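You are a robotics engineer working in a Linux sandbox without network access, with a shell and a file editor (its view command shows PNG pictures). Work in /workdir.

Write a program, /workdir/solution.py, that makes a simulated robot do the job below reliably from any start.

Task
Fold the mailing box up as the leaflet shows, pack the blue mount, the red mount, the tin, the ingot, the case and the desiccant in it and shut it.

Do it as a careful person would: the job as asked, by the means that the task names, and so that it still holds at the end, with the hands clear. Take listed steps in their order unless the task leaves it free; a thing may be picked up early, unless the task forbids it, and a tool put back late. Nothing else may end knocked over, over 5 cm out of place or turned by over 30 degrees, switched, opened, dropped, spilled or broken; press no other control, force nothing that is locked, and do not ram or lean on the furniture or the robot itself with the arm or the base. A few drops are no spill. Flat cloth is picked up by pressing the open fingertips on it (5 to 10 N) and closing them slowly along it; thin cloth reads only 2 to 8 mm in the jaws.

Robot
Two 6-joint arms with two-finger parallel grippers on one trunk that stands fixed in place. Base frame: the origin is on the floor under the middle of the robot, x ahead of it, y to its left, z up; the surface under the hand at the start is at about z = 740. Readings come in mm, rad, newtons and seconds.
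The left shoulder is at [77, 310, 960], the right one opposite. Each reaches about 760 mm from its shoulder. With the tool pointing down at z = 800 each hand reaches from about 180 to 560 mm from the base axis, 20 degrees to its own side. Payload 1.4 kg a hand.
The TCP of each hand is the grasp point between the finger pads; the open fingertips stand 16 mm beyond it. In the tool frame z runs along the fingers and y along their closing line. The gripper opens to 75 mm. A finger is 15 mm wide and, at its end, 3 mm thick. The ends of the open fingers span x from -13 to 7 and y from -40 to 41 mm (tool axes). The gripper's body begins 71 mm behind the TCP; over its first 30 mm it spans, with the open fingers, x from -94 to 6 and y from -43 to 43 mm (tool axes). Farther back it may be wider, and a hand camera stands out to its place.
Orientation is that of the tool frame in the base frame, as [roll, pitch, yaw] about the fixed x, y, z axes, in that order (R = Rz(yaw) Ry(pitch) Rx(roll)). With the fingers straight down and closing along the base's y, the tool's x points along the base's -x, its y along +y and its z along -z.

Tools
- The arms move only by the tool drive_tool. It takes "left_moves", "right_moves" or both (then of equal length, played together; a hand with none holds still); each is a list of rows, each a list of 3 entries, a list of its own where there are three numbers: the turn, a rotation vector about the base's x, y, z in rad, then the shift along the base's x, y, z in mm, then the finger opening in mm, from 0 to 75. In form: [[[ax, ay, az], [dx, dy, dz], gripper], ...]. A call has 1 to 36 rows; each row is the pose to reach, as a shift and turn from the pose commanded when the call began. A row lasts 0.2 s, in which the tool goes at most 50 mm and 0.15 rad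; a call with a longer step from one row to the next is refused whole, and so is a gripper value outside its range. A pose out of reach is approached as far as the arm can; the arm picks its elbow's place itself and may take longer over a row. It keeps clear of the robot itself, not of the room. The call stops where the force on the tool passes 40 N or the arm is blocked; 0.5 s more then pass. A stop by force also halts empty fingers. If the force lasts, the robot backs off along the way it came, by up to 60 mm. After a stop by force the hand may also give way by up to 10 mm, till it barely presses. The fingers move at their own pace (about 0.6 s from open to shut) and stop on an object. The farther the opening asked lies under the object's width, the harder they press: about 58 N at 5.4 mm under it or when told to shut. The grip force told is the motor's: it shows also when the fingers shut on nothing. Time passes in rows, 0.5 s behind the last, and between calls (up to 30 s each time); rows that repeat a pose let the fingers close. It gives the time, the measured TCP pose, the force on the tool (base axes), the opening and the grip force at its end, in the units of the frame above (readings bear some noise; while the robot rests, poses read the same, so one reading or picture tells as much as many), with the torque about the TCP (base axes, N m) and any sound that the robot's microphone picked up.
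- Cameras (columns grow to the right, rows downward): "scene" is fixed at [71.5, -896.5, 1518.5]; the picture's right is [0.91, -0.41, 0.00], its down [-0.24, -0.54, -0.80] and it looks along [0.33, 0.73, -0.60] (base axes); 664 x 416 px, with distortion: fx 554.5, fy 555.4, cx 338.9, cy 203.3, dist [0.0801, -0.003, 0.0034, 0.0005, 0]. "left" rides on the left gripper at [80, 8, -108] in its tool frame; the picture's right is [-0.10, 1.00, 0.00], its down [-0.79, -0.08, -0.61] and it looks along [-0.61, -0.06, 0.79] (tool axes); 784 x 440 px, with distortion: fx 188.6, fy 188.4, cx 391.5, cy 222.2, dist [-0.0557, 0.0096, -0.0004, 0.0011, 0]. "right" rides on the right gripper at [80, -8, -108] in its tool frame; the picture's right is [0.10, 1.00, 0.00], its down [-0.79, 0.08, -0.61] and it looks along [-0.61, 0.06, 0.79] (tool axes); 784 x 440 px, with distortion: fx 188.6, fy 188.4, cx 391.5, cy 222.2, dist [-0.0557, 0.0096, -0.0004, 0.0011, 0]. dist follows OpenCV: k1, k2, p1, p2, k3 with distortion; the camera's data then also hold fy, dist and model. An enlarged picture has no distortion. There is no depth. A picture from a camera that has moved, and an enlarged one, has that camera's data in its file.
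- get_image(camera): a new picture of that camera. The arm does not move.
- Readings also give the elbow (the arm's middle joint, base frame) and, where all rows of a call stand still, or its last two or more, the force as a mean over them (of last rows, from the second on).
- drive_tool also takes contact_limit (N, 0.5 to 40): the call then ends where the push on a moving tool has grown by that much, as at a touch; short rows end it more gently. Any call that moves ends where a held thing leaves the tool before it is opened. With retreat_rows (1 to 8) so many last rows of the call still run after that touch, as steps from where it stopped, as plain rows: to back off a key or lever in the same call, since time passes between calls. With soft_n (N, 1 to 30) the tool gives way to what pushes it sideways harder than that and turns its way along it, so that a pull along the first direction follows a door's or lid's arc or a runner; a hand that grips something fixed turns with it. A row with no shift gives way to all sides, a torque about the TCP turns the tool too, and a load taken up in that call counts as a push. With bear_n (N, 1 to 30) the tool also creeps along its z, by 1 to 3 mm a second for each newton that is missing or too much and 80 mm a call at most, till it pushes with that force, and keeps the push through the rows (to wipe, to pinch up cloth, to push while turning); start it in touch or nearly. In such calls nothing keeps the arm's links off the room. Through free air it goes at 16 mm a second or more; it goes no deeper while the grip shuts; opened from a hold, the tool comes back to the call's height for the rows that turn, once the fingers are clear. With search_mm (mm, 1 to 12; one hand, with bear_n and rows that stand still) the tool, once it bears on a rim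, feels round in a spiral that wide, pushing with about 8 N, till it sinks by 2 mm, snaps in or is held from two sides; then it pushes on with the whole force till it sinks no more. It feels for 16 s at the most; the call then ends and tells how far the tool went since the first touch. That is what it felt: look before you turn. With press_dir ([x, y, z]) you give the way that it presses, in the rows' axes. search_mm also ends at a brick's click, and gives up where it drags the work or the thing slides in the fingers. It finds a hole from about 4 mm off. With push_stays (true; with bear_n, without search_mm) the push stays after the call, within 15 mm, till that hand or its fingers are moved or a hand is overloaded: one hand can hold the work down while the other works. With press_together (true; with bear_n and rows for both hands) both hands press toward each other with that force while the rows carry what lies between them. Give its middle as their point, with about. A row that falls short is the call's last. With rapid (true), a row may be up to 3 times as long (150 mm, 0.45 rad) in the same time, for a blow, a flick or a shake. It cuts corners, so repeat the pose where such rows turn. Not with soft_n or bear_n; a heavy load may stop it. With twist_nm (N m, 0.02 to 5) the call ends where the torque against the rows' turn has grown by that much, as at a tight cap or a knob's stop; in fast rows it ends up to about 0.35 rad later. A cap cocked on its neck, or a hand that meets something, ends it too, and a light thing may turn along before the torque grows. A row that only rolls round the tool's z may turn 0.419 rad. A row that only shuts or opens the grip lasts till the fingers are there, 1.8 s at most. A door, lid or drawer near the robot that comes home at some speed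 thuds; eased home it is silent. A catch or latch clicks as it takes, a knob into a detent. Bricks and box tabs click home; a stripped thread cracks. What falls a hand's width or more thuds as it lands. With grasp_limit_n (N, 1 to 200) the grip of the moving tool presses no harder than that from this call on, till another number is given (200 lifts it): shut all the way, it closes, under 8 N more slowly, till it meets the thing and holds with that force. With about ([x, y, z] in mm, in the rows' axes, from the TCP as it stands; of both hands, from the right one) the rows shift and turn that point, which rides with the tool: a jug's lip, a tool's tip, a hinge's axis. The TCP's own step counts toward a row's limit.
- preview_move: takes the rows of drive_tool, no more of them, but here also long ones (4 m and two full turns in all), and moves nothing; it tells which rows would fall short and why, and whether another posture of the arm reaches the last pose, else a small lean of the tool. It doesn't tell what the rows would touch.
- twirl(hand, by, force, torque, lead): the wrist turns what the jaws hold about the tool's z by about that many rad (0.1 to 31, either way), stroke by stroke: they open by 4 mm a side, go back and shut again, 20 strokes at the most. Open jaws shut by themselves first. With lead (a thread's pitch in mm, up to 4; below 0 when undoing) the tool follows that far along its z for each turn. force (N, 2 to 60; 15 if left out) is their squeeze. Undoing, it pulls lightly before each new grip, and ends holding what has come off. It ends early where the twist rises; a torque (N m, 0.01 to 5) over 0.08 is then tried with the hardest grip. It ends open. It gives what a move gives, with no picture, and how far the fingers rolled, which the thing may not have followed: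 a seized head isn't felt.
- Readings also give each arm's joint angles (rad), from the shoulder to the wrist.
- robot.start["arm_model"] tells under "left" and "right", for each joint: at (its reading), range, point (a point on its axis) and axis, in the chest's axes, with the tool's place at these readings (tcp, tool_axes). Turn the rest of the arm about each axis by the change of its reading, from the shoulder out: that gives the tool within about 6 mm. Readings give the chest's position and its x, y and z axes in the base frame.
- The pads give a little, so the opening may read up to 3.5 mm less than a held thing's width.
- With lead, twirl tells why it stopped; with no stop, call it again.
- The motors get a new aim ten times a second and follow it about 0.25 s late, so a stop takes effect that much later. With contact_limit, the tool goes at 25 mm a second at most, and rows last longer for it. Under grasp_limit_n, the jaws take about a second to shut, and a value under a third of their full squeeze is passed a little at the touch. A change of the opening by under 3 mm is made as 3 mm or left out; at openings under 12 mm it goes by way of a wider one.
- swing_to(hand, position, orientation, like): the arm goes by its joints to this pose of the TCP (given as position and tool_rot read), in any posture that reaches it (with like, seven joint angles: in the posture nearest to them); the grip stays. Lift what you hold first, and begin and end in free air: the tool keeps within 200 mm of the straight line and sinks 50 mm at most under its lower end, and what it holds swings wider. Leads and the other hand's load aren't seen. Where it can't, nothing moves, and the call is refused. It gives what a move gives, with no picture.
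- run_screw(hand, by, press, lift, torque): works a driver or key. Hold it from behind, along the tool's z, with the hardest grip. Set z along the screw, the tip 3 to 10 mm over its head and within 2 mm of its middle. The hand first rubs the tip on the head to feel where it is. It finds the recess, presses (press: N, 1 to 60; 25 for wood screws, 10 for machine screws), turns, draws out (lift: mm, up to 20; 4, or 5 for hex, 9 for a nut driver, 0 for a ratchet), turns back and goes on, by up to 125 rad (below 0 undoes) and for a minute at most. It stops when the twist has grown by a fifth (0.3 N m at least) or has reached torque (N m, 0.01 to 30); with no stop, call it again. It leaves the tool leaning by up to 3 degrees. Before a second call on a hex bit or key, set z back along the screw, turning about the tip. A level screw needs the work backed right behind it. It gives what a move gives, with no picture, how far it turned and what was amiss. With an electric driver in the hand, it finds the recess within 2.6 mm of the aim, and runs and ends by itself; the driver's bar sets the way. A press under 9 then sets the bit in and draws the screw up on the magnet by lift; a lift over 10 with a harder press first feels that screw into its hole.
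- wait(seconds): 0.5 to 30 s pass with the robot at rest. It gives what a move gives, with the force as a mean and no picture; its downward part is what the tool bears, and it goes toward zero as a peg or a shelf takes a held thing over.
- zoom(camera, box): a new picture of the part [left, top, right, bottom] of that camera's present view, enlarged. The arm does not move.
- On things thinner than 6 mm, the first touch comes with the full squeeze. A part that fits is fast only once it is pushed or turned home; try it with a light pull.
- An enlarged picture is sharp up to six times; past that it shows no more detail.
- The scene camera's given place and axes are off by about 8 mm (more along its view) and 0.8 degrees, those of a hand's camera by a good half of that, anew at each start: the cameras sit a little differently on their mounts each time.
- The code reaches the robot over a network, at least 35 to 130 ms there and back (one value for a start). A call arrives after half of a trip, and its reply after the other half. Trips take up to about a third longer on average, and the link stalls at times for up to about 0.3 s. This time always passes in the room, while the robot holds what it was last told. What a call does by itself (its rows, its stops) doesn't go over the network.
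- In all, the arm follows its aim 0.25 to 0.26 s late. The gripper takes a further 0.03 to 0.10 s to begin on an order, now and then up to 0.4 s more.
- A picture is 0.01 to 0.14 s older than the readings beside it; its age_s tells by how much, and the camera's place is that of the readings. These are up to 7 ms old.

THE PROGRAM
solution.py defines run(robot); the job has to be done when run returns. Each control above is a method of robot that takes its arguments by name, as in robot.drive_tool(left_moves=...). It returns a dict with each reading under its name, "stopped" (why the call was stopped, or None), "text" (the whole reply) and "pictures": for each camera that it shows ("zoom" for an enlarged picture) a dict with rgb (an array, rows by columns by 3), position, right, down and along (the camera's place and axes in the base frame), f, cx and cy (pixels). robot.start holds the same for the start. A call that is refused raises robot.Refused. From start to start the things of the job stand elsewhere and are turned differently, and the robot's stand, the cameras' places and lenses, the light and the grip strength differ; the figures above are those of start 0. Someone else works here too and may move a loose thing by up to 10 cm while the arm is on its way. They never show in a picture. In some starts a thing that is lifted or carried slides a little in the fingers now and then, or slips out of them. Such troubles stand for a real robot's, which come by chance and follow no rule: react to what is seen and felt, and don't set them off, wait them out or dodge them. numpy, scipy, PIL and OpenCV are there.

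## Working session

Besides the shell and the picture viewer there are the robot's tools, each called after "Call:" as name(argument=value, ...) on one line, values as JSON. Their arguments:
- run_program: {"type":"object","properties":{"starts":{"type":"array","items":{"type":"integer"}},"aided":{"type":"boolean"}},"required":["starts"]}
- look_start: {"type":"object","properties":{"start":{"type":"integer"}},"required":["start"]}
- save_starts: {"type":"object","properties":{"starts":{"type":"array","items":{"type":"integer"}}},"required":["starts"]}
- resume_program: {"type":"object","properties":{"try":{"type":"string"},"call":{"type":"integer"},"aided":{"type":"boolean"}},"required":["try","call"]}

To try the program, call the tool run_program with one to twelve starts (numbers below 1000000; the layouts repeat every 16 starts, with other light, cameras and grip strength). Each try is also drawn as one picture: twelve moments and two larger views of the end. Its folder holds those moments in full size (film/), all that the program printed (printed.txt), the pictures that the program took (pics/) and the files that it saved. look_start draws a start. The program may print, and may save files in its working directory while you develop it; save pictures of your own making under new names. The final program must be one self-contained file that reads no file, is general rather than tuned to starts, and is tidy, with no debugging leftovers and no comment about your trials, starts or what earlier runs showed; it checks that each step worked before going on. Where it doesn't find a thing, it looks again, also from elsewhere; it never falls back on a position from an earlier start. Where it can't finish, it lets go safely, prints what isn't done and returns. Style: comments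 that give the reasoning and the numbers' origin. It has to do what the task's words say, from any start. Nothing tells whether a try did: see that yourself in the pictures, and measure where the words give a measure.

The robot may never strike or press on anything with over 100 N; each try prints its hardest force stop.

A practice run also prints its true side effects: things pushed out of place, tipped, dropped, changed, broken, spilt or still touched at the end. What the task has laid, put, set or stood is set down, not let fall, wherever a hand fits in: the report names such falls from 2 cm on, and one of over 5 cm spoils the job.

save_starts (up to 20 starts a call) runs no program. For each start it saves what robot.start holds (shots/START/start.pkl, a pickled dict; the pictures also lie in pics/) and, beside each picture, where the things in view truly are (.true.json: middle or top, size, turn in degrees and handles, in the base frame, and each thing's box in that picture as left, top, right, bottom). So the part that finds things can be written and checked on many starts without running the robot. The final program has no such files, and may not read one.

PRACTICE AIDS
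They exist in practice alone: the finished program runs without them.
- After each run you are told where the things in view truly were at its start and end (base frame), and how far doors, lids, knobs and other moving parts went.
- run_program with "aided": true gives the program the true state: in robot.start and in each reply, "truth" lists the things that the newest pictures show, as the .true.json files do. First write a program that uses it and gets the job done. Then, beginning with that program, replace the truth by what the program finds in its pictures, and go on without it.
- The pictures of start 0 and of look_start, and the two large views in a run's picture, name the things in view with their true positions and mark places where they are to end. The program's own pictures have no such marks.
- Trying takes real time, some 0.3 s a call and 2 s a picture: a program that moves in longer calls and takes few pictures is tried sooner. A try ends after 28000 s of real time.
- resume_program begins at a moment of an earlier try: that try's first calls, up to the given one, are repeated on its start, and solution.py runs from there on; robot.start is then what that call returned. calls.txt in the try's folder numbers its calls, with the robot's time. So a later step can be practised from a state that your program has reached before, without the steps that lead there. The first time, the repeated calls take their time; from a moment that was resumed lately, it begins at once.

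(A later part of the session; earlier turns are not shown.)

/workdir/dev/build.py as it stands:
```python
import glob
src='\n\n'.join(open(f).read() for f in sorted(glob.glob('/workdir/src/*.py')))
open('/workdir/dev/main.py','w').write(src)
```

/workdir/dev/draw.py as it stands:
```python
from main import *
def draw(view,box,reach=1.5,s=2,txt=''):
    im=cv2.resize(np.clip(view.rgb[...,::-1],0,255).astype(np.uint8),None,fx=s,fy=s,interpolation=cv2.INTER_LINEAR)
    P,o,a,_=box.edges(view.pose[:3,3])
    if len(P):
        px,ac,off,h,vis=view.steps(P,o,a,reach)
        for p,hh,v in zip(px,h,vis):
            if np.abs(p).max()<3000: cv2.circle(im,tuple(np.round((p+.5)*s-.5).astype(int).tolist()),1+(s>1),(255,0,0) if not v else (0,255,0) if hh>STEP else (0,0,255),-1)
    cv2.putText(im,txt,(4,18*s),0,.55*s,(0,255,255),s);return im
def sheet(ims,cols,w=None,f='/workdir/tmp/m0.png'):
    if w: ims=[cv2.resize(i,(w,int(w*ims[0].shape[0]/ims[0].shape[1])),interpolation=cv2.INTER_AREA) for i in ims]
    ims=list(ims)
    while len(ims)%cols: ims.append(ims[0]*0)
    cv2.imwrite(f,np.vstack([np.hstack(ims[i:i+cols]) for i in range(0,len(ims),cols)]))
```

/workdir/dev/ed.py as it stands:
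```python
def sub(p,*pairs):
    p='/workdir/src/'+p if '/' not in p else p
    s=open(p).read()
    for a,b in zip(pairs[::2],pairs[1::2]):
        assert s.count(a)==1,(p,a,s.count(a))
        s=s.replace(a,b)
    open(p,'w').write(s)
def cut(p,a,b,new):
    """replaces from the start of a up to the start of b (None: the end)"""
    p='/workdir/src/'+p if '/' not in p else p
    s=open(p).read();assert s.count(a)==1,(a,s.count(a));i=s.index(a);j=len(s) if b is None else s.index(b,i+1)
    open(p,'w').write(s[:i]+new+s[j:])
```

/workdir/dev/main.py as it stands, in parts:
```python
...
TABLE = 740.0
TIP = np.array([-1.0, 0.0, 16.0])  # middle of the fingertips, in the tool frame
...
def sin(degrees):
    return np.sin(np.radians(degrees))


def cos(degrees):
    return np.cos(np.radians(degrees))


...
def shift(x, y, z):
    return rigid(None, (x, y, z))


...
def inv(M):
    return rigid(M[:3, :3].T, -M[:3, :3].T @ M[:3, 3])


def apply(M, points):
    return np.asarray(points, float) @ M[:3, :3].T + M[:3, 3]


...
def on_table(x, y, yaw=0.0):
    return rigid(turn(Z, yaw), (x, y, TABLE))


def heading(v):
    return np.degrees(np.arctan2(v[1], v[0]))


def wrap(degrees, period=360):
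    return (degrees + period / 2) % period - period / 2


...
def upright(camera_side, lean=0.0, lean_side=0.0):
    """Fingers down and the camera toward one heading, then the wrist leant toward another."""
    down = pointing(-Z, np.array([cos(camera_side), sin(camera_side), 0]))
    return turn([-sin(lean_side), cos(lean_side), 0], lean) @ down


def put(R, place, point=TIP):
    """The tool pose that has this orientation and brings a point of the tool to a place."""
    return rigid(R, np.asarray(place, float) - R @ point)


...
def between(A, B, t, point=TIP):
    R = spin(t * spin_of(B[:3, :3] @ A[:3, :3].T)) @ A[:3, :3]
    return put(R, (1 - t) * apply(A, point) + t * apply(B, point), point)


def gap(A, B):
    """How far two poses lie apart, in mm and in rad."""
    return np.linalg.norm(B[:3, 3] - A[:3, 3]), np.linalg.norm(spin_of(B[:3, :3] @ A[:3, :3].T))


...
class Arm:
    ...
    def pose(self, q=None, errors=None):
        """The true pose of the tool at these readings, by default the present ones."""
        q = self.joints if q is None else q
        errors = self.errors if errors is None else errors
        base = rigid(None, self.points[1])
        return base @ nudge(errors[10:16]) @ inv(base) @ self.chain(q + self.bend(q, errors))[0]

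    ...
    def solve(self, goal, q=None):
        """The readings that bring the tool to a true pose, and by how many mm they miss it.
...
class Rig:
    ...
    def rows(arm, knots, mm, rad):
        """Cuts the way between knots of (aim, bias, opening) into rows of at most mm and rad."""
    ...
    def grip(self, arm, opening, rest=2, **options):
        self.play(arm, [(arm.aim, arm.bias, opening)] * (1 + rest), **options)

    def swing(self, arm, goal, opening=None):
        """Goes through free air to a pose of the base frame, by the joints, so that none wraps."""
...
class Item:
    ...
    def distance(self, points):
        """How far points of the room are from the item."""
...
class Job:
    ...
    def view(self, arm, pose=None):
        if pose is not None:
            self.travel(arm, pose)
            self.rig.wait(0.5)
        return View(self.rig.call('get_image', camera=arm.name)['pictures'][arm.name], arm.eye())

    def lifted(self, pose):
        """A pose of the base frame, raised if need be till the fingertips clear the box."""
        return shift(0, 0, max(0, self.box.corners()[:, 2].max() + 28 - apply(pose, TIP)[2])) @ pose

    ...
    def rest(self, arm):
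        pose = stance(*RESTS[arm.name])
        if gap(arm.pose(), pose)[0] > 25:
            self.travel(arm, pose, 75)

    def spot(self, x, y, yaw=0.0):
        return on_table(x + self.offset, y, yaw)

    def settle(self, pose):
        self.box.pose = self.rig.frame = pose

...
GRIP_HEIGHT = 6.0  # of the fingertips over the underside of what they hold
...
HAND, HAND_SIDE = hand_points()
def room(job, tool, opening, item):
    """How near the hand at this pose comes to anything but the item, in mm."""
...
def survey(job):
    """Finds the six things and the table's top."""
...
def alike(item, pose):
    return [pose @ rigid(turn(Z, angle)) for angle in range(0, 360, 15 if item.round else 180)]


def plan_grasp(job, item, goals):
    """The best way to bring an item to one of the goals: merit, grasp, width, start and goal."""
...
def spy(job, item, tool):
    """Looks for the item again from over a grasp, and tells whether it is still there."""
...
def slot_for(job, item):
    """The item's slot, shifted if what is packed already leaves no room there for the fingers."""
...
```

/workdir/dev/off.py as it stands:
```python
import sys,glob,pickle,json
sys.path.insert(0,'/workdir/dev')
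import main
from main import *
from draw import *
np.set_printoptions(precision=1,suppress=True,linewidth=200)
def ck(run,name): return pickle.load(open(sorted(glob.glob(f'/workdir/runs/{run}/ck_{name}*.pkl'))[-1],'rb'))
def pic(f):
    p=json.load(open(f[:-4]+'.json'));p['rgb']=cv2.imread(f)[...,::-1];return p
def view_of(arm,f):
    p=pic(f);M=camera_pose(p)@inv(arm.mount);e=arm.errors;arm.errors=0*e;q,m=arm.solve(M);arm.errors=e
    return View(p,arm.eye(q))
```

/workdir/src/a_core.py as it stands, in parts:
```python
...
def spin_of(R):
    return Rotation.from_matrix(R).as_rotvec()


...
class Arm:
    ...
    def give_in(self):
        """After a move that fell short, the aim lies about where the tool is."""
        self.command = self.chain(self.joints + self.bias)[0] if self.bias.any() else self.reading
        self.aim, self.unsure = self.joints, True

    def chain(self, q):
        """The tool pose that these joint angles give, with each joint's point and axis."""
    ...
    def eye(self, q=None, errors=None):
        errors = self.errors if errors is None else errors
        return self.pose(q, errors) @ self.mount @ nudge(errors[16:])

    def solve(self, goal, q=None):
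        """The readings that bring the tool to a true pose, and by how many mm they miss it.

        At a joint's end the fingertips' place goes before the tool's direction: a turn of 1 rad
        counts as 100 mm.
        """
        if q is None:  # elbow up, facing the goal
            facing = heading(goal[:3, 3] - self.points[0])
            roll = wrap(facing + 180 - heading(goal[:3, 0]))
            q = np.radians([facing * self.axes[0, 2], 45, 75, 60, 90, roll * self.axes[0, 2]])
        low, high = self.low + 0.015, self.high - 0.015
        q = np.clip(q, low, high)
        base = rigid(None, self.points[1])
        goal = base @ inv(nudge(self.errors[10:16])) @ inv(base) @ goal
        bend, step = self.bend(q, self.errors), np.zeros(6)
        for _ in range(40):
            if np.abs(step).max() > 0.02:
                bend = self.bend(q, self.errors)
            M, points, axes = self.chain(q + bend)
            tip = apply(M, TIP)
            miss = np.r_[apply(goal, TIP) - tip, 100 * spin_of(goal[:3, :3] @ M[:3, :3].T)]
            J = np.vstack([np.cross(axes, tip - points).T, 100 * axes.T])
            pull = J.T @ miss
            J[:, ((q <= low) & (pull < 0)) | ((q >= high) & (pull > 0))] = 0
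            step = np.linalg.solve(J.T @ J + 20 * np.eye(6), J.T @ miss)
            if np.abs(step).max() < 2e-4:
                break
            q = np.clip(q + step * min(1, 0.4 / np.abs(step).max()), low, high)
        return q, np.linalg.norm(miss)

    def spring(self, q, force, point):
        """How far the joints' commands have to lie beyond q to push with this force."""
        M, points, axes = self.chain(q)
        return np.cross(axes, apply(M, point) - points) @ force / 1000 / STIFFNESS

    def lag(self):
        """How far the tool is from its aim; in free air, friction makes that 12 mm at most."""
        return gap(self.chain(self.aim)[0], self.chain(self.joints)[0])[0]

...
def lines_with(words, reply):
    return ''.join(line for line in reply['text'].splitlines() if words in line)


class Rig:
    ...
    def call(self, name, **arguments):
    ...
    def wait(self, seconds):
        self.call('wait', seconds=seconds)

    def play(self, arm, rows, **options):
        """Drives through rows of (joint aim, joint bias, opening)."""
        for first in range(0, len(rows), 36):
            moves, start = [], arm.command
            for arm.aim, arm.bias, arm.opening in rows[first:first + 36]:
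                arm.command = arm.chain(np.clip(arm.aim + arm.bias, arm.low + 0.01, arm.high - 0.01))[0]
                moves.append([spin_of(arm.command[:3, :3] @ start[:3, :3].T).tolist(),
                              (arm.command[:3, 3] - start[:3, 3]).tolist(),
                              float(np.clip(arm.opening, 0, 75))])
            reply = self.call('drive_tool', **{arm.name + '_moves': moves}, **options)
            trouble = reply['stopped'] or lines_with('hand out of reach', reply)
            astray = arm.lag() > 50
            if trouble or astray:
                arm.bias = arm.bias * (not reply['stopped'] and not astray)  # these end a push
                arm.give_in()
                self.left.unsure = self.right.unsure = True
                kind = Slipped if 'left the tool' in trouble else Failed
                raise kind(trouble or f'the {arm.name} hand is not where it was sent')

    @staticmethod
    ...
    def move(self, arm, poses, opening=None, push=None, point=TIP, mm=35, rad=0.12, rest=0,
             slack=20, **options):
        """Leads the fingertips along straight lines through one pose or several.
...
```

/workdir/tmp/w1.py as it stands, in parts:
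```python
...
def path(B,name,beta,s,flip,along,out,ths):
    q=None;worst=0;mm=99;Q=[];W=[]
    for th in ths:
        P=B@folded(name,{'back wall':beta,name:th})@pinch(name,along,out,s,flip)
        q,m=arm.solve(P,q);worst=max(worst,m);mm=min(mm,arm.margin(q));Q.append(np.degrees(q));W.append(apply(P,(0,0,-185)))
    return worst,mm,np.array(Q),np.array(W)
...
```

```bash
cd /workdir && python3 - <<'E'
import sys; sys.path.insert(0,'dev')
from ed import *
sub('src/a_core.py', """        self.call('wait', seconds=seconds)
""", """        stopped = self.call('wait', seconds=seconds)['stopped']
        if stopped:
            self.abandon(self.left if 'left hand' in stopped else self.right, stopped, pushing=False)

    def abandon(self, arm, trouble, pushing):
        \"\"\"Takes note that the robot has dropped its command, and gives up the move.\"\"\"
        arm.bias = arm.bias * pushing
        arm.give_in()
        self.left.unsure = self.right.unsure = True
        raise (Slipped if 'left the tool' in trouble else Failed)(trouble)
""", """            trouble = reply['stopped'] or lines_with('hand out of reach', reply)
            astray = arm.lag() > 50
            if trouble or astray:
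                arm.bias = arm.bias * (not reply['stopped'] and not astray)  # these end a push
                arm.give_in()
                self.left.unsure = self.right.unsure = True
                kind = Slipped if 'left the tool' in trouble else Failed
                raise kind(trouble or f'the {arm.name} hand is not where it was sent')
""", """            if reply['stopped'] or arm.lag() > 50:
                self.abandon(arm, reply['stopped'] or f'the {arm.name} hand went astray', pushing=False)
            if lines_with('hand out of reach', reply):
                self.abandon(arm, f'the {arm.name} hand fell short', pushing=True)
""")
E
cat dev/ed.py; ls runs/098_start151 | grep ck_pack; ls runs/098_start141 runs/098_start143 | grep "ck_pack\|ck_clear"; grep -n "RAISE" runs/098_start141/log.txt | cut -c1-200; cat tmp/p1.py | head -30
```

```text
def sub(p,*pairs):
    p='/workdir/src/'+p if '/' not in p else p
    s=open(p).read()
    for a,b in zip(pairs[::2],pairs[1::2]):
        assert s.count(a)==1,(p,a,s.count(a))
        s=s.replace(a,b)
    open(p,'w').write(s)
def cut(p,a,b,new):
    """replaces from the start of a up to the start of b (None: the end)"""
    p='/workdir/src/'+p if '/' not in p else p
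    s=open(p).read();assert s.count(a)==1,(a,s.count(a));i=s.index(a);j=len(s) if b is None else s.index(b,i+1)
    open(p,'w').write(s[:i]+new+s[j:])
ck_pack_606_1072.2.pkl
ck_clear_way_78_111.4.pkl
ck_pack_675_1207.2.pkl
ck_clear_way_78_111.1.pkl
ck_pack_639_1144.4.pkl
507:[692 1240s] RAISE a pose is out of the right arm's reach travel:882 view:862 spy:1179 g:59
import sys;sys.path.insert(0,'/workdir/dev')
from off import *
job=ck('090_start116','pack')[0];arm=job.right;arm.low[2]=ELBOW
job.settle(on_table(403,45));job.far=571;job.leaflet_end=-81
for off in (-26,0,26):
    arm.errors[13]=off;o=[]
    for it in job.items: it.packed=False;it.pose=on_table(0,-900)
    for it in job.items:
        it.pose=on_table(380,-250,20);s=slot_for(job,it);p=plan_grasp(job,it,alike(it,s))
        q=arm.solve(p[4]@p[1])[0];o.append((it.name[:4],apply(inv(job.box.pose),s[:3,3])[:2],round(p[0]),round(np.degrees(np.arccos(-p[1][2,2]))),round(q[2],2)));it.pose=s;it.packed=True
    print(off,*o)
    B=on_table(*TRAY)
    print([round(arm.solve(B@P)[0][2],2) for P in (astride(-50,43,0,44),astride(-83,80,0,0),astride(-62,18,0,32),put(upright(270, 8, -130), (50, -82, 52)),astride(-60,80,5,46))])
far=[]
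for s in range(16):
    T={}
    for f in glob.glob(f'/workdir/shots/{s}/pics/*.true.json'):
        d=json.load(open(f));d=d['things'] if isinstance(d,dict) and 'things' in d else d
        for t in d: T[t['name']]=t
    job.box=Box(on_table(420,300));job.far=900;o=[]
    for it in job.items: it.packed=False;it.pose=on_table(*T[it.name]['centre'][:2],T[it.name]['yaw'])
    for it in job.items:
        ms=[]
        for off in (-28,0,20):
            arm.errors[13]=off;ms.append(plan_grasp(job,it,alike(it,on_table(400,-560))+alike(it,on_table(400,-560,90))+alike(it,on_table(400,-560,45))+alike(it,on_table(400,-560,135)))[0])
        if min(ms)<6: o.append((it.name[:4],it.pose[:2,3],np.round(ms)))
    print(s,*o)
```

```bash
cd /workdir && python3 dev/build.py && cat > dev/cfg.py <<'E'
FILM=[]
TOL=8
NEXT='end'
CAMS=[]
CK='098_start151/ck_pack'
import numpy as np
def steps(m,S,first):
    def probe(job):
        from main import put,apply,heading,upright,room,spy,inv,shift,cos,sin,Z,survey
        import exp
        rig,arm,item=job.rig,job.right,job.items[3]
        job.rest(job.left)
        for force,lean in ((9,54),(13,54),(9,48)):
            def on_top(R): return put(R, apply(item.pose, (0, 0, item.height + 2)))
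            home = heading(arm.points[0] - item.pose[:3, 3])
            R = max((upright(home + side, lean, home) for side in (90, -90)), key=lambda R: room(job, on_top(R), 0, item))
            rig.grip(arm,75,0)
            if spy(job, item, on_top(R)):
                a=np.array(exp.T['ingot']['centre'])
                start = inv(rig.frame) @ on_top(R)
                end = inv(rig.frame) @ shift(40 * cos(home), 40 * sin(home), 0) @ on_top(R)
                rig.move(arm, shift(0, 0, 20) @ start, 0, slack=40)
                rig.move(arm, [start, start], push=[None, -force * Z], mm=8)
                for t in (.33,.66,1):
                    rig.move(arm, m.between(start,end,t), push=-force*Z, mm=8)
                rig.move(arm, end, mm=8)
                rig.move(arm, shift(0, 0, 70) @ end, mm=20, slack=40)
                rig.grip(arm,75,0)
                job.view(arm)
                m.say('MOVED',force,lean,np.array(exp.T['ingot']['centre'])-a,exp.T['ingot'])
                survey(job)
    return [probe]
E
```

```text
(no output)
```

Call:
resume_program(try="098_start151", call=607, aided=true)

```text
start 151: the program ran to its end; ended at 1099 s after 13 calls; force stops 0; side effects: none; picture: runs/101_start151/film.png
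truly, at the start (base frame, mm): mailing box middle [468.0, 92.0, 741.0], turned -3.0 degrees; blue mount middle [373.0, -186.0, 749.0], turned -61.0 degrees; mailing box inside top [468.0, 94.0, 743.0], turned -3.0 degrees; red mount middle [502.0, -272.0, 749.0], turned -158.0 degrees; tin middle [481.0, -377.0, 750.0], turned 49.0 degrees; ingot middle [696.0, -197.0, 748.0], turned -62.0 degrees; case middle [607.0, -236.0, 749.0], turned 175.0 degrees; desiccant middle [401.0, -302.0, 751.0], turned 25.0 degrees; mailing box left front ear middle [342.0, -14.0, 741.0], turned to -0.0 degrees (shut 90.0, open 0.0); mailing box left side middle [348.0, 99.0, 741.0], turned to 0.0 degrees (shut 90.0, open 0.0); mailing box left back ear middle [354.0, 209.0, 741.0], turned to 0.0 degrees (shut 90.0, open 0.0); mailing box front wall middle [463.0, -18.0, 741.0], turned to -0.0 degrees (shut 90.0, open 0.0); mailing box wall top middle [461.0, -45.0, 741.0], turned to -0.0 degrees (shut 90.0, open 0.0); mailing box inner wall middle [460.0, -72.0, 741.0], turned to 0.0 degrees (shut 90.0, open 0.0); mailing box back wall middle [474.0, 203.0, 741.0], turned to -0.0 degrees (shut 90.0, open 0.0); mailing box left lid wing middle [369.0, 317.0, 741.0], turned to 0.0 degrees (shut 90.0, open 0.0)
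truly, at the end (base frame, mm): mailing box middle [401.0, 43.0, 741.0], turned 14.0 degrees; blue mount middle [373.0, -186.0, 749.0], turned -61.0 degrees; mailing box inside top [401.0, 45.0, 743.0], turned 14.0 degrees; red mount middle [502.0, -272.0, 749.0], turned -158.0 degrees; tin middle [481.0, -377.0, 750.0], turned 49.0 degrees; ingot middle [696.0, -197.0, 748.0], turned -62.0 degrees; case middle [607.0, -236.0, 749.0], turned 175.0 degrees; desiccant middle [401.0, -302.0, 751.0], turned 25.0 degrees; mailing box lid flap middle [333.0, 311.0, 859.0], turned to 53.0 degrees (shut 90.0, open 0.0); mailing box right front ear middle [488.0, -21.0, 766.0], turned to 89.6 degrees (shut 90.0, open 0.0); mailing box lid middle [352.0, 238.0, 802.0], turned to -1.1 degrees (shut 90.0, open 0.0); mailing box right lid wing middle [443.0, 256.0, 820.0], turned to 88.4 degrees (shut 90.0, open 0.0); mailing box left lid wing middle [264.0, 210.0, 820.0], turned to 89.4 degrees (shut 90.0, open 0.0); mailing box front wall middle [423.0, -41.0, 766.0], turned to 89.5 degrees (shut 90.0, open 0.0); mailing box wall top middle [422.0, -38.0, 790.0], turned to 80.4 degrees (shut 90.0, open 0.0); leaflet middle [776.0, 100.0, 873.0], turned -78.0 degrees
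truly, parts that move: mailing box left front ear turns from 90 (shut) to 0 (open) degrees: -0 at the start, -22.1 to 145.9 on the way, 89.6 at the end; mailing box left side turns from 90 (shut) to 0 (open) degrees: 0 at the start, -0.1 to 145.8 on the way, 90.4 at the end; mailing box left back ear turns from 90 (shut) to 0 (open) degrees: 0 at the start, -22.4 to 143 on the way, 85.3 at the end; mailing box front wall turns from 90 (shut) to 0 (open) degrees: -0 at the start, -0.7 to 90.9 on the way, 89.5 at the end; mailing box wall top turns from 90 (shut) to 0 (open) degrees: -0 at the start, -0.1 to 98.1 on the way, 80.4 at the end; mailing box inner wall turns from 90 (shut) to 0 (open) degrees: 0 at the start, 0 to 105.5 on the way, 98.6 at the end; mailing box back wall turns from 90 (shut) to 0 (open) degrees: -0 at the start, -2 to 83.8 on the way, 28.6 at the end; mailing box left lid wing turns from 90 (shut) to 0 (open) degrees: 0 at the start, 0 to 153.2 on the way, 89.4 at the end
```

```bash
cd /workdir && cut -c1-260 runs/101_start151/log.txt | tail -16
```

```text
[606 1072s] STEP probe cpu 1
[607 1082s]     rest:911<probe l tip [-194.1  149.5  220.8] lag [-216.3 -267.3   10.8] o 74.5 g 0.0 F [2.6, -1.8, 1.7] m 13 
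[607 1082s] RAISE the left hand went astray play:304 swing:373 travel:890 rest:911
[607 1082s] LETGO
[608 1082s]       film {'bw': 28.6, 'l': -1.1, 'f': 53.0, 'ns': 90.4, 'nw': 89.4, 'nfe': 89.6, 'nbe': 85.3, 'fw': 88.4} [401.0, 43.0, 741.0] 14.0
[610 1085s]     rest:911<probe l tip [ 23.2 414.8 209.2] lag [ 1.  -2.  -0.8] o 74.5 g 0.1 F [-5.1, -2.9, -2.7] m 10 
[611 1086s]     probe:17<do r tip [-161.9 -309.9  210.7] lag [0.2 0.3 0.7] o 74.8 g 0.1 F [0.7, -0.4, 0.3] m 15 
[613 1091s]     spy:1189<probe r tip [ 225.2 -328.5  166.3] lag [-1.8 -2.5  0.8] o 74.8 g 0.1 F [-4.2, -0.7, 0.0] m 35 
[614 1092s]     spy:1189<probe r tip [ 228.3 -329.6   99.5] lag [ 1.3 -3.6  5.5] o 74.8 g 0.0 F [0.4, 0.1, 3.6] m 35 
[616 1093s] SPY True [('ingo', array([8., 1.]), -2)]
[617 1094s]     probe:22<do r tip [ 226.  -302.8   41.8] lag [-0.  -1.5  2.8] o 0.0 g 36.6 F [-0.4, -0.7, 3.2] m 33 
[618 1098s]     probe:23<do r tip [ 230.3 -302.3   27.6] lag [ 4.2 -1.   8.6] o 0.0 g 36.7 F [0.4, -0.2, -0.7] m 33 stopped in row 15 (right hand): the arm was blocked (hand on something outside); the commanded pose is now the measured one stops so far: 1 stop
[618 1098s] RAISE row 15 (right hand): the arm was blocked (hand on something outside); the commanded pose is now the measured one play:304 move:344 probe:23 do:1956
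[618 1098s] FAILED Failed('stopped in row 15 (right hand): the arm was blocked (hand on something outside); the commanded pose is now the measured one') run:96 do:1956 probe:23 move:344 play:304 abandon:291
[619 1098s]       film {'fw': 88.4, 'wt': 80.4, 'l': -1.1, 'f': 53.0, 'nw': 89.4, 'ffe': 89.6} [401.0, 43.0, 741.0] 14.0
```

```bash
cd /workdir && cat dev/off.py; cat > tmp/p2.py <<'E'
import sys;sys.path.insert(0,'/workdir/dev')
from off import *
job=ck('098_start151','pack')[0];arm=job.right
it=job.items[3];print(it.pose[:3,3],arm.points[0],arm.errors[13:16])
p0=it.pose.copy()
home=heading(arm.points[0]-it.pose[:3,3])
goals=alike(it,on_table(400,-460))+alike(it,on_table(400,-460,90))+alike(it,on_table(400,-460,45))+alike(it,on_table(400,-460,135))
for d in (-30,-15,0,8,16,24,32,45):
    it.pose=shift(d*cos(home),d*sin(home),0)@p0
    p=plan_grasp(job,it,goals)
    print(d,round(np.linalg.norm((it.pose[:3,3]-arm.points[0])[:2])),round(p[0],1) if len(p)>1 else None, (round(np.degrees(np.arccos(-p[1][2,2]))),p[2],arm.solve(p[3]@p[1])[0][2].round(2)) if len(p)>1 else '')
for lean in (48,54,60,66):
  for side in (90,-90,0):
    R=upright(home+side,lean,home)
    for r in range(600,800,5):
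        P=put(R,np.r_[arm.points[0][:2]-r*np.array([cos(home),sin(home)]),TABLE+10])
        q,miss=arm.solve(P)
        if miss>1.5:break
    it.pose=on_table(0,-900)
    print(lean,side,r-5,round(room(job,shift(0,0,0)@P,0,it)))
E
python3 tmp/p2.py
```

```text
import sys,glob,pickle,json
sys.path.insert(0,'/workdir/dev')
import main
from main import *
from draw import *
np.set_printoptions(precision=1,suppress=True,linewidth=200)
def ck(run,name): return pickle.load(open(sorted(glob.glob(f'/workdir/runs/{run}/ck_{name}*.pkl'))[-1],'rb'))
def pic(f):
    p=json.load(open(f[:-4]+'.json'));p['rgb']=cv2.imread(f)[...,::-1];return p
def view_of(arm,f):
    p=pic(f);M=camera_pose(p)@inv(arm.mount);e=arm.errors;arm.errors=0*e;q,m=arm.solve(M);arm.errors=e
    return View(p,arm.eye(q))
[ 707. -195.  740.] [  60.  -300.   919.1] [10.5 -0.9 -2.1]
-30 685 -71.6 (48, 50, np.float64(0.72))
-15 670 -53.4 (48, 50, np.float64(0.92))
0 655 -43.8 (48, 50, np.float64(1.08))
8 647 -21.1 (48, 50, np.float64(1.15))
16 639 -5.0 (48, 50, np.float64(1.22))
24 631 -5.0 (48, 50, np.float64(1.28))
32 623 9.3 (40, 50, np.float64(1.11))
45 610 12.4 (40, 50, np.float64(1.22))
48 90 725 -52
48 -90 730 -31
48 0 700 -6
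54 90 740 -53
54 -90 740 -33
54 0 720 -12
60 90 755 -54
60 -90 755 -40
60 0 740 -27
66 90 760 -53
66 -90 760 -40
66 0 750 -43
```

```bash
cd /workdir && cat > tmp/p3.py <<'E'
import sys;sys.path.insert(0,'/workdir/dev')
from off import *
job=ck('098_start151','pack')[0];arm=job.right
it=job.items[3];print(job.far,job.leaflet_end,job.offset)
def terms(tool,opening,item):
    points = apply(tool, HAND + np.outer(HAND_SIDE, Y) * opening / 2)
    x, y, z = points.T
    gaps = [z[HAND[:, 2] < -25].min() - TABLE - 8, np.maximum(x - 190, z - 905)[z > 830].min(initial=99),
            np.maximum(job.far + 0.2 * (z - TABLE) - x, job.leaflet_end - y).min() - 15]
    gaps += [other.distance(points).min() for other in job.items if other is not item]
    return np.round(gaps)
for across,width in ((0,it.width),(90,it.length)):
  for lean in (20,30,40,48,-30):
    grasp = put(upright(across, lean, across), (0, 0, GRIP_HEIGHT + 6 * sin(abs(lean))), (-2, 0, 14))
    for pose in alike(it,it.pose):
        tool=pose@grasp
        twist = abs(wrap(heading(tool[:3, 0] * (1, 1, 0)) - heading(arm.points[0] - tool[:3, 3])))
        q,miss=arm.solve(tool)
        if twist<115: print(across,lean,round(twist),round(miss),q[2].round(2),terms(tool,min(width+20,75),it))
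E
python3 tmp/p3.py; ls runs/098_start151/film | head -3
```

```text
664.0 -132.0 0
0 20 74 49 0.57 [ 37.  99. -15. 246. 140. 201.  25. 245.]
0 20 107 57 0.57 [ 37.  99. -25. 238. 140. 203.  24. 245.]
0 30 74 45 0.57 [ 34.  99. -28. 240. 140. 203.  23. 245.]
0 30 108 61 0.57 [ 34.  99.  -6. 246. 140. 202.  28. 245.]
0 40 74 42 0.57 [ 24.  99. -41. 236. 140. 207.  25. 245.]
0 40 108 65 0.57 [ 24.  99.  13. 255. 140. 201.  31. 246.]
0 48 74 40 0.57 [  3.  99. -44. 233. 140. 210.  25. 245.]
0 48 108 73 0.57 [  3.  99.  26. 263. 141. 201.  34. 247.]
0 -30 73 64 0.57 [ 19.  99.  11. 274. 145. 201.  34. 252.]
0 -30 106 41 0.57 [ 19.  99. -56. 222. 140. 219.  25. 245.]
90 20 17 40 0.57 [ 37.  99. -30. 173.  62. 112.  45. 149.]
90 30 17 30 0.57 [ 34.  99. -22. 162.  45.  97.  38. 133.]
90 40 17 0 0.74 [ 24.  99. -13. 154.  27.  87.  13. 122.]
90 48 17 0 1.08 [  3.  99.  -7. 151.  16.  82.   7. 117.]
90 -30 17 104 0.57 [ 19.  99. -57. 269. 159. 224.  55. 264.]
00_0s.png
01_56s.png
02_107s.png
```

View /workdir/runs/101_start151/film.png

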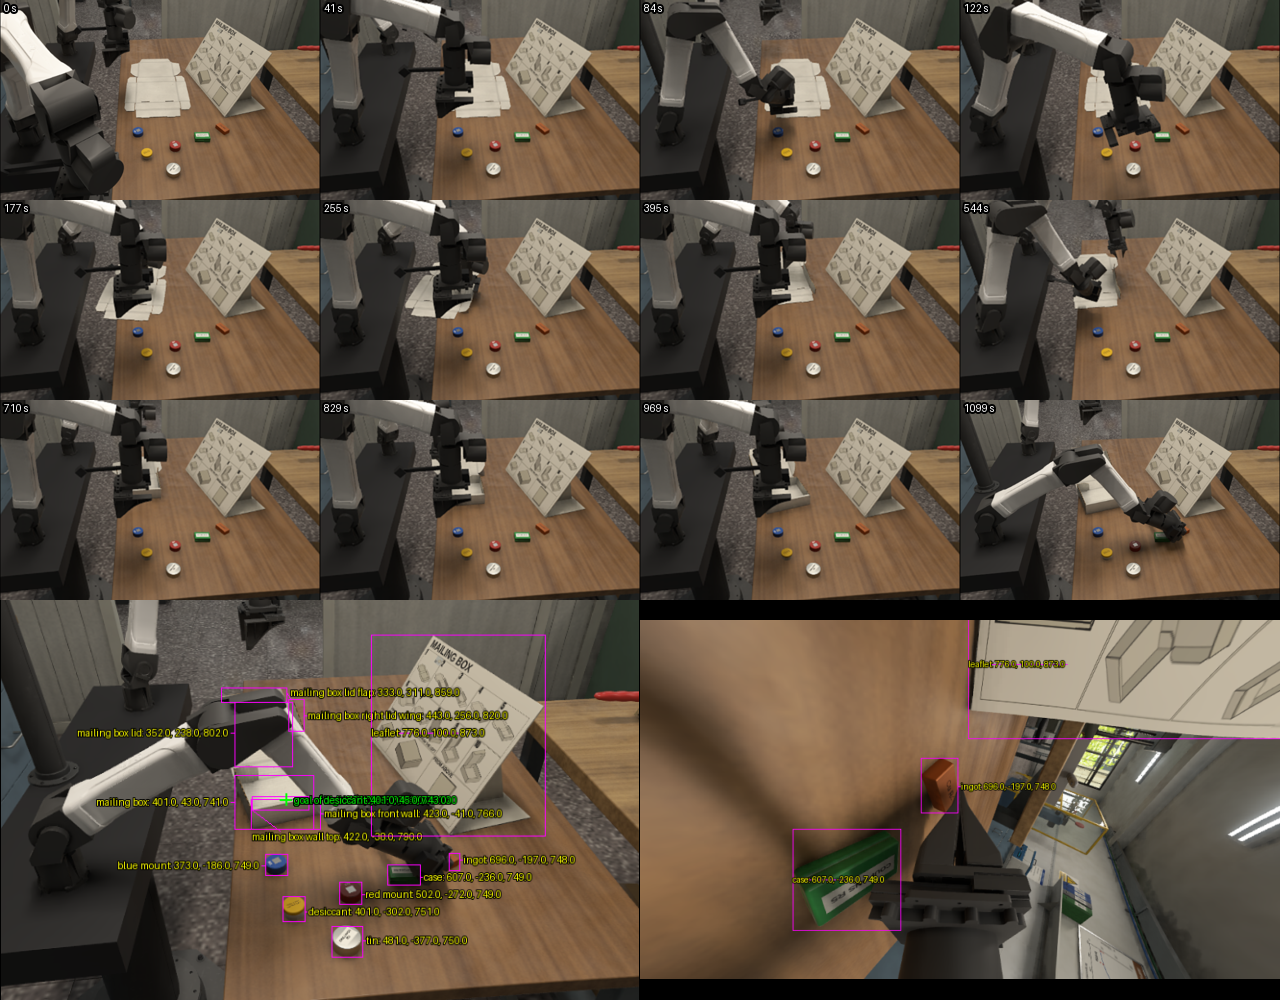

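```bash
cd /workdir && sed -n 500,514p runs/098_start141/log.txt | cut -c1-210 | sed 's/array//g'; echo; sed -n 473,486p runs/098_start143/log.txt | cut -c1-210| sed 's/array//g'; cat > tmp/p3.py <<'E'
import sys;sys.path.insert(0,'/workdir/dev')
from off import *
for run in ('098_start141','098_start143'):
    job=ck(run,'pack')[0];arm=job.right;job.settle(job.spot(403,45))
    it=job.items[0];print([ (i.name,i.pose[:2,3]) for i in job.items])
    slot=slot_for(job,it);p=plan_grasp(job,it,alike(it,slot));tool=p[3]@p[1]
    V=shift(0, 0, 75) @ tool @ shift(-25, 0, 0)
    print(p[0],np.degrees(arm.solve(tool)[0]),np.degrees(arm.solve(V)[0]),arm.solve(V)[1],np.degrees(arm.solve(job.lifted(V))[0]),arm.solve(job.lifted(V))[1])
E
python3 tmp/p3.py
```

```text
[683 1221s]     look:924<repeat l tip [-96.7  -8.4 163.5] lag [-0.2  1.6 -3.2] o 25.1 g 0.1 F [-0.9, -0.4, -3.2] m 18 
[684 1222s]     look:924<repeat l tip [-70.   22.  164.5] lag [ 0.   2.  -2.3] o 25.1 g 0.1 F [-3.5, 2.3, -1.8] m 18 
[687 1226s]     look:924<repeat l tip [ 99.6  19.6 168.1] lag [-2.4 -0.4  1.3] o 25.1 g 0.0 F [-12.6, 5.7, -3.1] m 18 
[689 1227s] LOOK look:928<repeat True [404.1  47.5   1.6] moved [1.1 2.5 1.6] err [-1.9  2.5  0.6] ev [316.5 333. ] {} 0.2s
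[690 1236s]     rest:901<transfer l tip [-61.9 404.6 207.8] lag [ 0.8  0.2 -2.2] o 74.9 g 0.0 F [6.3, 4.0, 2.1] m 13 
[691 1237s]     transfer:1240<pack_item r tip [ -83.5 -344.4  210.5] lag [0.3 1.  0.5] o 74.9 g 0.0 F [1.1, 0.3, -0.2] m 14 
[692 1240s]     spy:1179<transfer r tip [ 148.5 -225.9  187.4] lag [ 0.1 -1.6 -0. ] o 74.9 g 0.1 F [-13.2, -4.7, -4.5] m -1 
[692 1240s] RAISE a pose is out of the right arm's reach travel:882 view:862 spy:1179 g:59
[692 1240s] LETGO
[693 1240s]       film {'fw': 89.5, 'wt': 79.8, 'iw': 99.2, 'l': -1.1, 'f': 52.9, 'nw': 89.6, 'fs': 88.7, 'ffe': 89.6} [406.0, 45.0, 741.0] 1.0
[694 1245s]     transfer:1240<pack_item r tip [ 148.9 -225.8  188. ] lag [ 0.5 -1.5  0.5] o 74.9 g 0.1 F [-2.0, -1.2, -0.2] m -1 
[695 1246s]     spy:1179<transfer r tip [ 160.2 -223.8  164.8] lag [ 0.3 -1.7  0.3] o 74.9 g 0.1 F [3.2, 0.8, 1.0] m 0 
[696 1248s]     spy:1179<transfer r tip [ 258.8 -202.    94.8] lag [-0.1 -1.9  1.3] o 74.9 g 0.0 F [17.3, 4.1, -0.4] m 2 
[698 1249s] SPY True [('blue', ([-1.,  8.]))]
[699 1250s]     transfer:1252<pack_item r tip [ 655.1 -150.6  785.3] lag [ 1.  -2.6  3.6] o 59.7 g 0.0 F [14.2, 3.6, -1.1] m 1 

[648 1160s]     look:924<repeat l tip [-70.5  18.8 163. ] lag [-0.5 -1.2 -1.8] o 25.0 g 0.0 F [3.5, -2.5, 0.2] m 18  stops so far: 1, the hardest at 40 N
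[651 1163s]     look:924<repeat l tip [101.   20.2 167.2] lag [-1.   0.2  2.4] o 25.0 g 0.0 F [1.1, -1.3, -0.1] m 18  stops so far: 1, the hardest at 40 N
[653 1164s] LOOK look:928<repeat True [405.3  46.5   1.2] moved [2.3 1.5 1.2] err [ 1.3 -3.5  0.2] ev [323.4 339. ] {'near back ear': (80, 85.4), 'far back ear': (87, 83.7)} 0.2s
[654 1178s]     rest:901<transfer l tip [-64.6 405.  208.7] lag [ 2.4  0.  -1.3] o 74.9 g 0.1 F [3.6, 2.4, 1.4] m 12  stops so far: 1, the hardest at 40 N
[655 1179s]     transfer:1240<pack_item r tip [ -81.8 -344.1  209.2] lag [ 0.6  0.7 -0.8] o 74.6 g 0.2 F [-0.2, -0.5, -0.3] m 17  stops so far: 1, the hardest at 40 N
[656 1182s]     spy:1179<transfer r tip [ 155.3 -101.3  183.9] lag [ 1.4 -2.2 -1.2] o 74.6 g 0.0 F [-8.1, -4.8, -2.8] m 1  stops so far: 1, the hardest at 40 N
[656 1182s] RAISE a pose is out of the right arm's reach travel:882 view:862 spy:1179 g:59
[656 1182s] LETGO
[657 1182s]       film {'fw': 89.5, 'wt': 80.4, 'iw': 98.6, 'l': -1.1, 'f': 52.8, 'nw': 88.2, 'fs': 88.7, 'ffe': 89.6} [404.0, 50.0, 741.0] 1.0
[658 1192s]     transfer:1240<pack_item r tip [ 155.5 -101.2  185. ] lag [ 1.7 -2.1 -0. ] o 74.6 g 0.1 F [1.4, 0.5, 0.3] m 1  stops so far: 1, the hardest at 40 N
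[659 1193s]     spy:1179<transfer r tip [167.8 -95.7 163.5] lag [ 1.3 -1.9  1.6] o 74.6 g 0.1 F [-3.6, -3.1, -2.4] m 1  stops so far: 1, the hardest at 40 N
[660 1195s]     spy:1179<transfer r tip [257.3 -51.6 103.3] lag [ 1.4 -0.9  4.9] o 74.6 g 0.0 F [-16.3, -8.0, -0.6] m -1  stops so far: 1, the hardest at 40 N
[662 1196s] SPY True [('blue', ([4., 5.]))]
[663 1197s]     transfer:1252<pack_item r tip [658.4  -2.1 789.3] lag [5.9 0.7 6.6] o 59.5 g 0.1 F [-5.0, -3.4, 1.3] m 6  stops so far: 1, the hardest at 40 N
[('blue mount', array([ 651., -150.])), ('red mount', array([ 406., -141.])), ('tin', array([ 493., -165.])), ('ingot', array([ 514., -258.])), ('case', array([ 412., -240.])), ('desiccant', array([556., -49.]))]
11.454873139544054 [14.  74.  39.5 36.6 90.4  0.6] [14.  78.7 32.4 60.4 90.4  0.6] 29.664338660667728 [13.9 70.5 32.4 64.9 90.4  0.6] 33.63710191915926
[('blue mount', array([647.,  -8.])), ('red mount', array([ 487., -207.])), ('tin', array([ 667., -186.])), ('ingot', array([ 340., -153.])), ('case', array([ 430., -153.])), ('desiccant', array([ 394., -222.]))]
-3.338346844277157 [25.8 71.8 47.6 17.7 85.8 -1.7] [25.8 77.3 32.4 43.4 85.8 -1.7] 15.211069491362784 [25.7 72.8 32.4 53.1 85.7 -1.7] 30.814558629310604
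```

```bash
cd /workdir && cat > tmp/p3.py <<'E'
import sys;sys.path.insert(0,'/workdir/dev')
from off import *
for run in ('098_start141','098_start143'):
    job=ck(run,'pack')[0];arm=job.right;job.settle(job.spot(403,45))
    it=job.items[0]
    slot=slot_for(job,it);p=plan_grasp(job,it,alike(it,slot));tool=p[3]@p[1]
    V=shift(0, 0, 75) @ tool @ shift(-25, 0, 0)
    for P in (V,job.lifted(V)):
        q,m=arm.solve(P);print(apply(P,TIP),apply(arm.pose(q),TIP),round(m),np.degrees(gap(P,arm.pose(q))[1]).round(),np.degrees(np.arccos(-P[2,2])).round())
    class R:
        def play(s,arm,rows): s.r=rows
    job.rig.play=lambda arm,rows,**k: print([apply(arm.pose(r[0]),TIP).round() for r in rows[-3:]])
    job.rig.swing(arm,job.lifted(V))
E
python3 tmp/p3.py
```

```text
[ 672.  -144.4  834.3] [ 566.2 -171.1  719.3] 30 21.0 30.0
[ 672.  -144.4  906.8] [ 574.3 -169.   792.2] 34 18.0 30.0
[array([ 541., -198.,  917.]), array([ 549., -186.,  924.]), array([ 559., -173.,  928.])]
[664.    1.8 838.8] [601.6 -30.2 738. ] 15 16.0 40.0
[664.    1.8 904.8] [577.5 -42.2 772.8] 31 21.0 40.0
[array([ 553., -100.,  920.]), array([557., -75., 926.]), array([561., -49., 926.])]
```

```bash
cd /workdir && python3 - <<'E'
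import sys; sys.path.insert(0,'dev')
from ed import *
cut('src/a_core.py', "        bend, step = self.bend(q, self.errors), np.zeros(6)\n", "    def spring(", """        bend, step = self.bend(q, self.errors), np.zeros(6)
        for _ in range(40):
            q = np.clip(q + step * 0.4 / max(np.abs(step).max(), 0.4), low, high)
            if np.abs(step).max() > 0.02:
                bend = self.bend(q, self.errors)
            M, points, axes = self.chain(q + bend)
            tip = apply(M, TIP)
            miss = np.r_[apply(goal, TIP) - tip, 100 * spin_of(goal[:3, :3] @ M[:3, :3].T)]
            J = np.vstack([np.cross(axes, tip - points).T, 100 * axes.T])
            while True:  # joints that would pass their end are left out
                step = np.linalg.solve(J.T @ J + 20 * np.eye(6), J.T @ miss)
                stuck = ((q <= low) & (step < 0)) | ((q >= high) & (step > 0))
                if not stuck.any():
                    break
                J[:, stuck] = 0
            if np.abs(step).max() < 2e-4:
                break
        return q, np.linalg.norm(miss)

""")
E
python3 dev/build.py; python3 tmp/p3.py; cat > tmp/p4.py <<'E'
import sys;sys.path.insert(0,'/workdir/dev')
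from off import *
import time
job=ck('098_start141','pack')[0];arm=job.right
rng=np.random.default_rng(0);bad=0;t=time.time();ms=[]
for i in range(600):
    P=put(upright(rng.uniform(60,300),rng.uniform(0,55),rng.uniform(0,360)),(rng.uniform(200,750),rng.uniform(-500,250),rng.uniform(740,950)))
    q,m=arm.solve(P);A=arm.pose(q);m2=np.hypot(np.linalg.norm(apply(A,TIP)-apply(P,TIP)),100*gap(A,P)[1]);ms.append(m)
    q3,m3=arm.solve(P,q)
    if abs(m2-m)>1 or m-m3>1: bad+=1;print(apply(P,TIP),round(m),round(m2),round(m3),np.degrees(q))
print(bad,time.time()-t,np.percentile(ms,[50,70,90,99]))
E
python3 tmp/p4.py | tail -12
```

```text
[ 672.  -144.4  834.3] [ 668.4 -145.2  833.4] 10 5.0 30.0
[ 672.  -144.4  906.8] [ 666.2 -145.8  904.6] 18 9.0 30.0
[array([ 626., -181.,  915.]), array([ 647., -164.,  910.]), array([ 666., -146.,  907.])]
[664.    1.8 838.8] [662.3   1.  838.4] 5 3.0 40.0
[664.    1.8 904.8] [660.3   0.1 903.5] 11 6.0 40.0
[array([635., -67., 913.]), array([649., -34., 908.]), array([660.,   0., 903.])]
[713.4 145.3 821.5] 131 131 130 [ 41.2  77.6  32.4  21.6 107.9 -82. ]
[612.1 214.7 751.4] 136 136 135 [36.7 81.6 32.4 25.8 81.9 95.5]
2 2.840029716491699 [ 22.5  51.7 106.  211.9]
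```

```bash
cd /workdir && sed -n '670,680p;690,697p;706,716p' runs/098_start114/log.txt | sed 's/array//g; s/  */ /g' | cut -c1-170; cat > tmp/p3.py <<'E'
import sys;sys.path.insert(0,'/workdir/dev')
from off import *
job=ck('098_start114','pack')[0];arm=job.right;job.settle(job.spot(403,45));print(arm.errors[10:16])
it=job.items[2]
for k in (0,1): job.items[k].pose=slot_for(job,job.items[k]);job.items[k].packed=True
slot=slot_for(job,it);p=plan_grasp(job,it,alike(it,slot));tool=p[3]@p[1]
print(p[0],tool[:3,3],heading(tool[:3,0]),np.degrees(np.arccos(-tool[2,2])),heading(-tool[:3,2]))
pts=apply(tool, HAND + np.outer(HAND_SIDE, Y) * 34);d=np.maximum(pts[:,0]-190,pts[:,2]-905)+999*(pts[:,2]<830);i=d.argmin();print(d[i],pts[i],HAND[i])
i=pts[:,0].argmin();print(pts[i],HAND[i]);q=arm.solve(tool)[0];print(arm.chain(q)[1],np.degrees(q))
E
python3 tmp/p3.py; grep -h "robot's body" runs/0[6-9]*/log.txt | grep RAISE | sed 's/.*RAISE//; s/short by.*rad)//; s/; the commanded.*one//; s/row [0-9]*//g; s/:[0-9]\+//g' | sort | uniq -c
```

```text
[896 1544s] PLACED red mount [-0.2 42.3 3. ] [-0.2 43.3 3. ] 0.9600848091973199 16.375238971189702
[897 1553s] rest:901<transfer l tip [-65.8 408.6 207.5] lag [ 2. 1.9 -2.5] o 75.0 g 0.1 F [6.7, 2.9, 1.4] m 11 stops so far: 1, the hardest at 40 N
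[898 1554s] transfer:1240<pack_item r tip [ -83.9 -341. 208.3] lag [-1.1 2.2 -1.7] o 74.8 g 0.2 F [1.6, -0.5, 0.2] m 18 stops so far: 1, the hardest at 40 N
[899 1558s] spy:1179<transfer r tip [-172.5 -236.9 162.8] lag [1.1 2.3 0.4] o 74.8 g 0.0 F [0.5, -0.6, 1.0] m 12 stops so far: 1, the hardest at 40 N
[900 1559s] spy:1179<transfer r tip [-173.8 -237.5 71.2] lag [-0.2 1.7 0.9] o 74.8 g 0.1 F [-1.5, -3.2, 2.1] m 31 stops so far: 1, the hardest at 40 N
[902 1560s] SPY True [('tin', ([7., 0.]))]
[903 1562s] transfer:1252<pack_item r tip [ 232.6 -206.4 796.4] lag [ 0.1 11.4 13.7] o 68.0 g 0.0 F [-1.0, 0.8, 0.8] m 35 right hand out of reach, approached as far as th
[903 1562s] RAISE right hand out of reach, approached as far as the arm can: row 1 (row 1: the arm would meet the robot's body; short by 18.0 mm and 0.0 rad) move:334 tra
[904 1563s] transfer:1260<pack_item r tip [ 232.6 -206.4 796.4] lag [0. 0. 0.] o 68.0 g 0.0 F [-1.4, -0.1, -0.7] m 35 stops so far: 1, the hardest at 40 N
[905 1564s] transfer:1267<pack_item r tip [-178.3 -247.7 56.4] lag [0. 0. 0.] o 68.0 g 0.2 F [-0.7, -0.1, -0.1] m 35 stops so far: 1, the hardest at 40 N
[906 1565s] transfer:1268<pack_item r tip [-177.9 -246.6 82.1] lag [ 0.4 1.1 -2.9] o 68.0 g 0.0 F [1.8, -0.3, -5.5] m 30 stops so far: 1, the hardest at 40 N
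[927 1598s] transfer:1240<pack_item r tip [ 51. -63.4 189.8] lag [-1.7 2.4 -0.2] o 74.8 g 0.0 F [-3.1, -2.7, -0.6] m 26 stops so far: 1, the hardest at 40 N
[928 1600s] spy:1179<transfer r tip [-174.1 -236. 161.6] lag [-0.5 2.3 -0.8] o 74.8 g 0.1 F [2.9, 3.5, 0.1] m 12 stops so far: 1, the hardest at 40 N
[929 1601s] spy:1179<transfer r tip [-173.6 -237. 71.1] lag [-0.1 1.2 0.9] o 74.8 g 0.0 F [-0.3, -1.4, 1.3] m 31 stops so far: 1, the hardest at 40 N
[931 1602s] SPY True [('tin', ([ 7., -1.]))]
[932 1604s] transfer:1252<pack_item r tip [ 233.1 -210.8 791.8] lag [0.6 8. 9. ] o 68.0 g 0.0 F [-0.7, 0.7, 1.0] m 37 right hand out of reach, approached as far as the ar
[932 1604s] RAISE right hand out of reach, approached as far as the arm can: row 2 (row 2: the arm would meet the robot's body; short by 10.0 mm and 0.0 rad) move:334 tra
[933 1605s] transfer:1260<pack_item r tip [ 233. -210.7 791.8] lag [-0. 0. -0.] o 68.0 g 0.0 F [-0.8, 0.8, 0.9] m 37 stops so far: 1, the hardest at 40 N
[934 1606s] transfer:1267<pack_item r tip [-178. -252. 51.8] lag [-0. 0. -0.] o 68.0 g 0.1 F [-0.7, 0.0, 1.0] m 37 stops so far: 1, the hardest at 40 N
[953 1632s] survey:1112<pack_item r tip [ 53.2 -62.7 191. ] lag [0.4 3.1 1. ] o 68.0 g 0.0 F [9.0, 8.2, 2.5] m 26 stops so far: 1, the hardest at 40 N
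[955 1633s] SURVEY ('blue', ([ 9.1, -6.8])) ('red ', ([ 8.9, -6. ])) ('tin', ([7., 0.])) ('ingo', ([ 4., -3.]), -2) ('case', ([ 6., -5.]), 1) ('desi', ([ 5., -2.]))
[956 1639s] transfer:1240<pack_item r tip [ 53.4 -64. 189.4] lag [ 0.6 1.9 -0.6] o 74.8 g 0.1 F [1.3, 1.5, 0.4] m 26 stops so far: 1, the hardest at 40 N
[957 1641s] spy:1179<transfer r tip [-164.3 -240.4 160.4] lag [ 3.5 -0. -2. ] o 74.8 g 0.1 F [1.7, 2.2, 0.2] m 9 stops so far: 1, the hardest at 40 N
[958 1643s] spy:1179<transfer r tip [-166.7 -241.7 72.8] lag [ 1.2 -1.4 2.5] o 74.8 g 0.1 F [-5.5, -4.0, 2.3] m 27 stops so far: 1, the hardest at 40 N
[960 1644s] SPY True [('tin', ([7., 0.]))]
[961 1645s] transfer:1252<pack_item r tip [ 233.1 -215.1 783.5] lag [1.1 2.5 0.7] o 68.0 g 0.0 F [-0.4, 1.2, 1.0] m 36 stops so far: 1, the hardest at 40 N
[962 1646s] transfer:1253<pack_item r tip [ 232.6 -216.3 749.1] lag [0.5 1.3 1.3] o 68.0 g 0.0 F [-0.5, -0.3, 0.9] m 42 stops so far: 1, the hardest at 40 N
[963 1648s] transfer:1254<pack_item r tip [ 232.1 -217.2 748.5] lag [-0. 0.4 0.7] o 46.4 g 28.7 F [-0.8, -0.1, 1.2] m 43 stops so far: 1, the hardest at 40 N
[964 1650s] convey:1201<transfer r tip [ 232.5 -216.5 779.8] lag [ 0.4 1.2 -2. ] o 46.4 g 28.3 F [0.1, 1.9, -3.3] m 37 stops so far: 1, the hardest at 40 N
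[965 1651s] convey:1210<transfer r tip [ 287.2 -170.4 779.3] lag [ 2.8 1.5 -2.5] o 46.4 g 27.9 F [-6.3, -3.2, 2.6] m 24 stops so far: 1, the hardest at 40 N
[-0.1 -1.3 -0.  15.9  3.3 -4.1]
-7.22384815818037 [ 232.1 -215.6  761.2] -105.0 10.000000000000012 75.00000000000001
0.7705873406807484 [ 190.8 -199.9  832.5] [  8.  44. -71.]
[ 174.9 -197.2  812.5] [  6.   26.  -51.1]
[[  60.  -300.   919.1]
 [  74.9 -286.7  960. ]
 [ 140.9 -228.3 1208.9]
 [ 239.7 -140.7  994. ]
 [ 263.9 -119.4  916.6]
 [ 233.7 -149.7  885.3]] [ 41.5  19.5 142.7  23.3  94.4 -32.4]
     12  left hand out of reach, approached as far as the arm can:  (: the arm would meet the robot's body;  move bend act repeat
     12  left hand out of reach, approached as far as the arm can:  (: the arm would meet the robot's body;  move travel approach bend
      2  right hand out of reach, approached as far as the arm can:  (: the arm would meet the robot's body;  move transfer g pack_item
```

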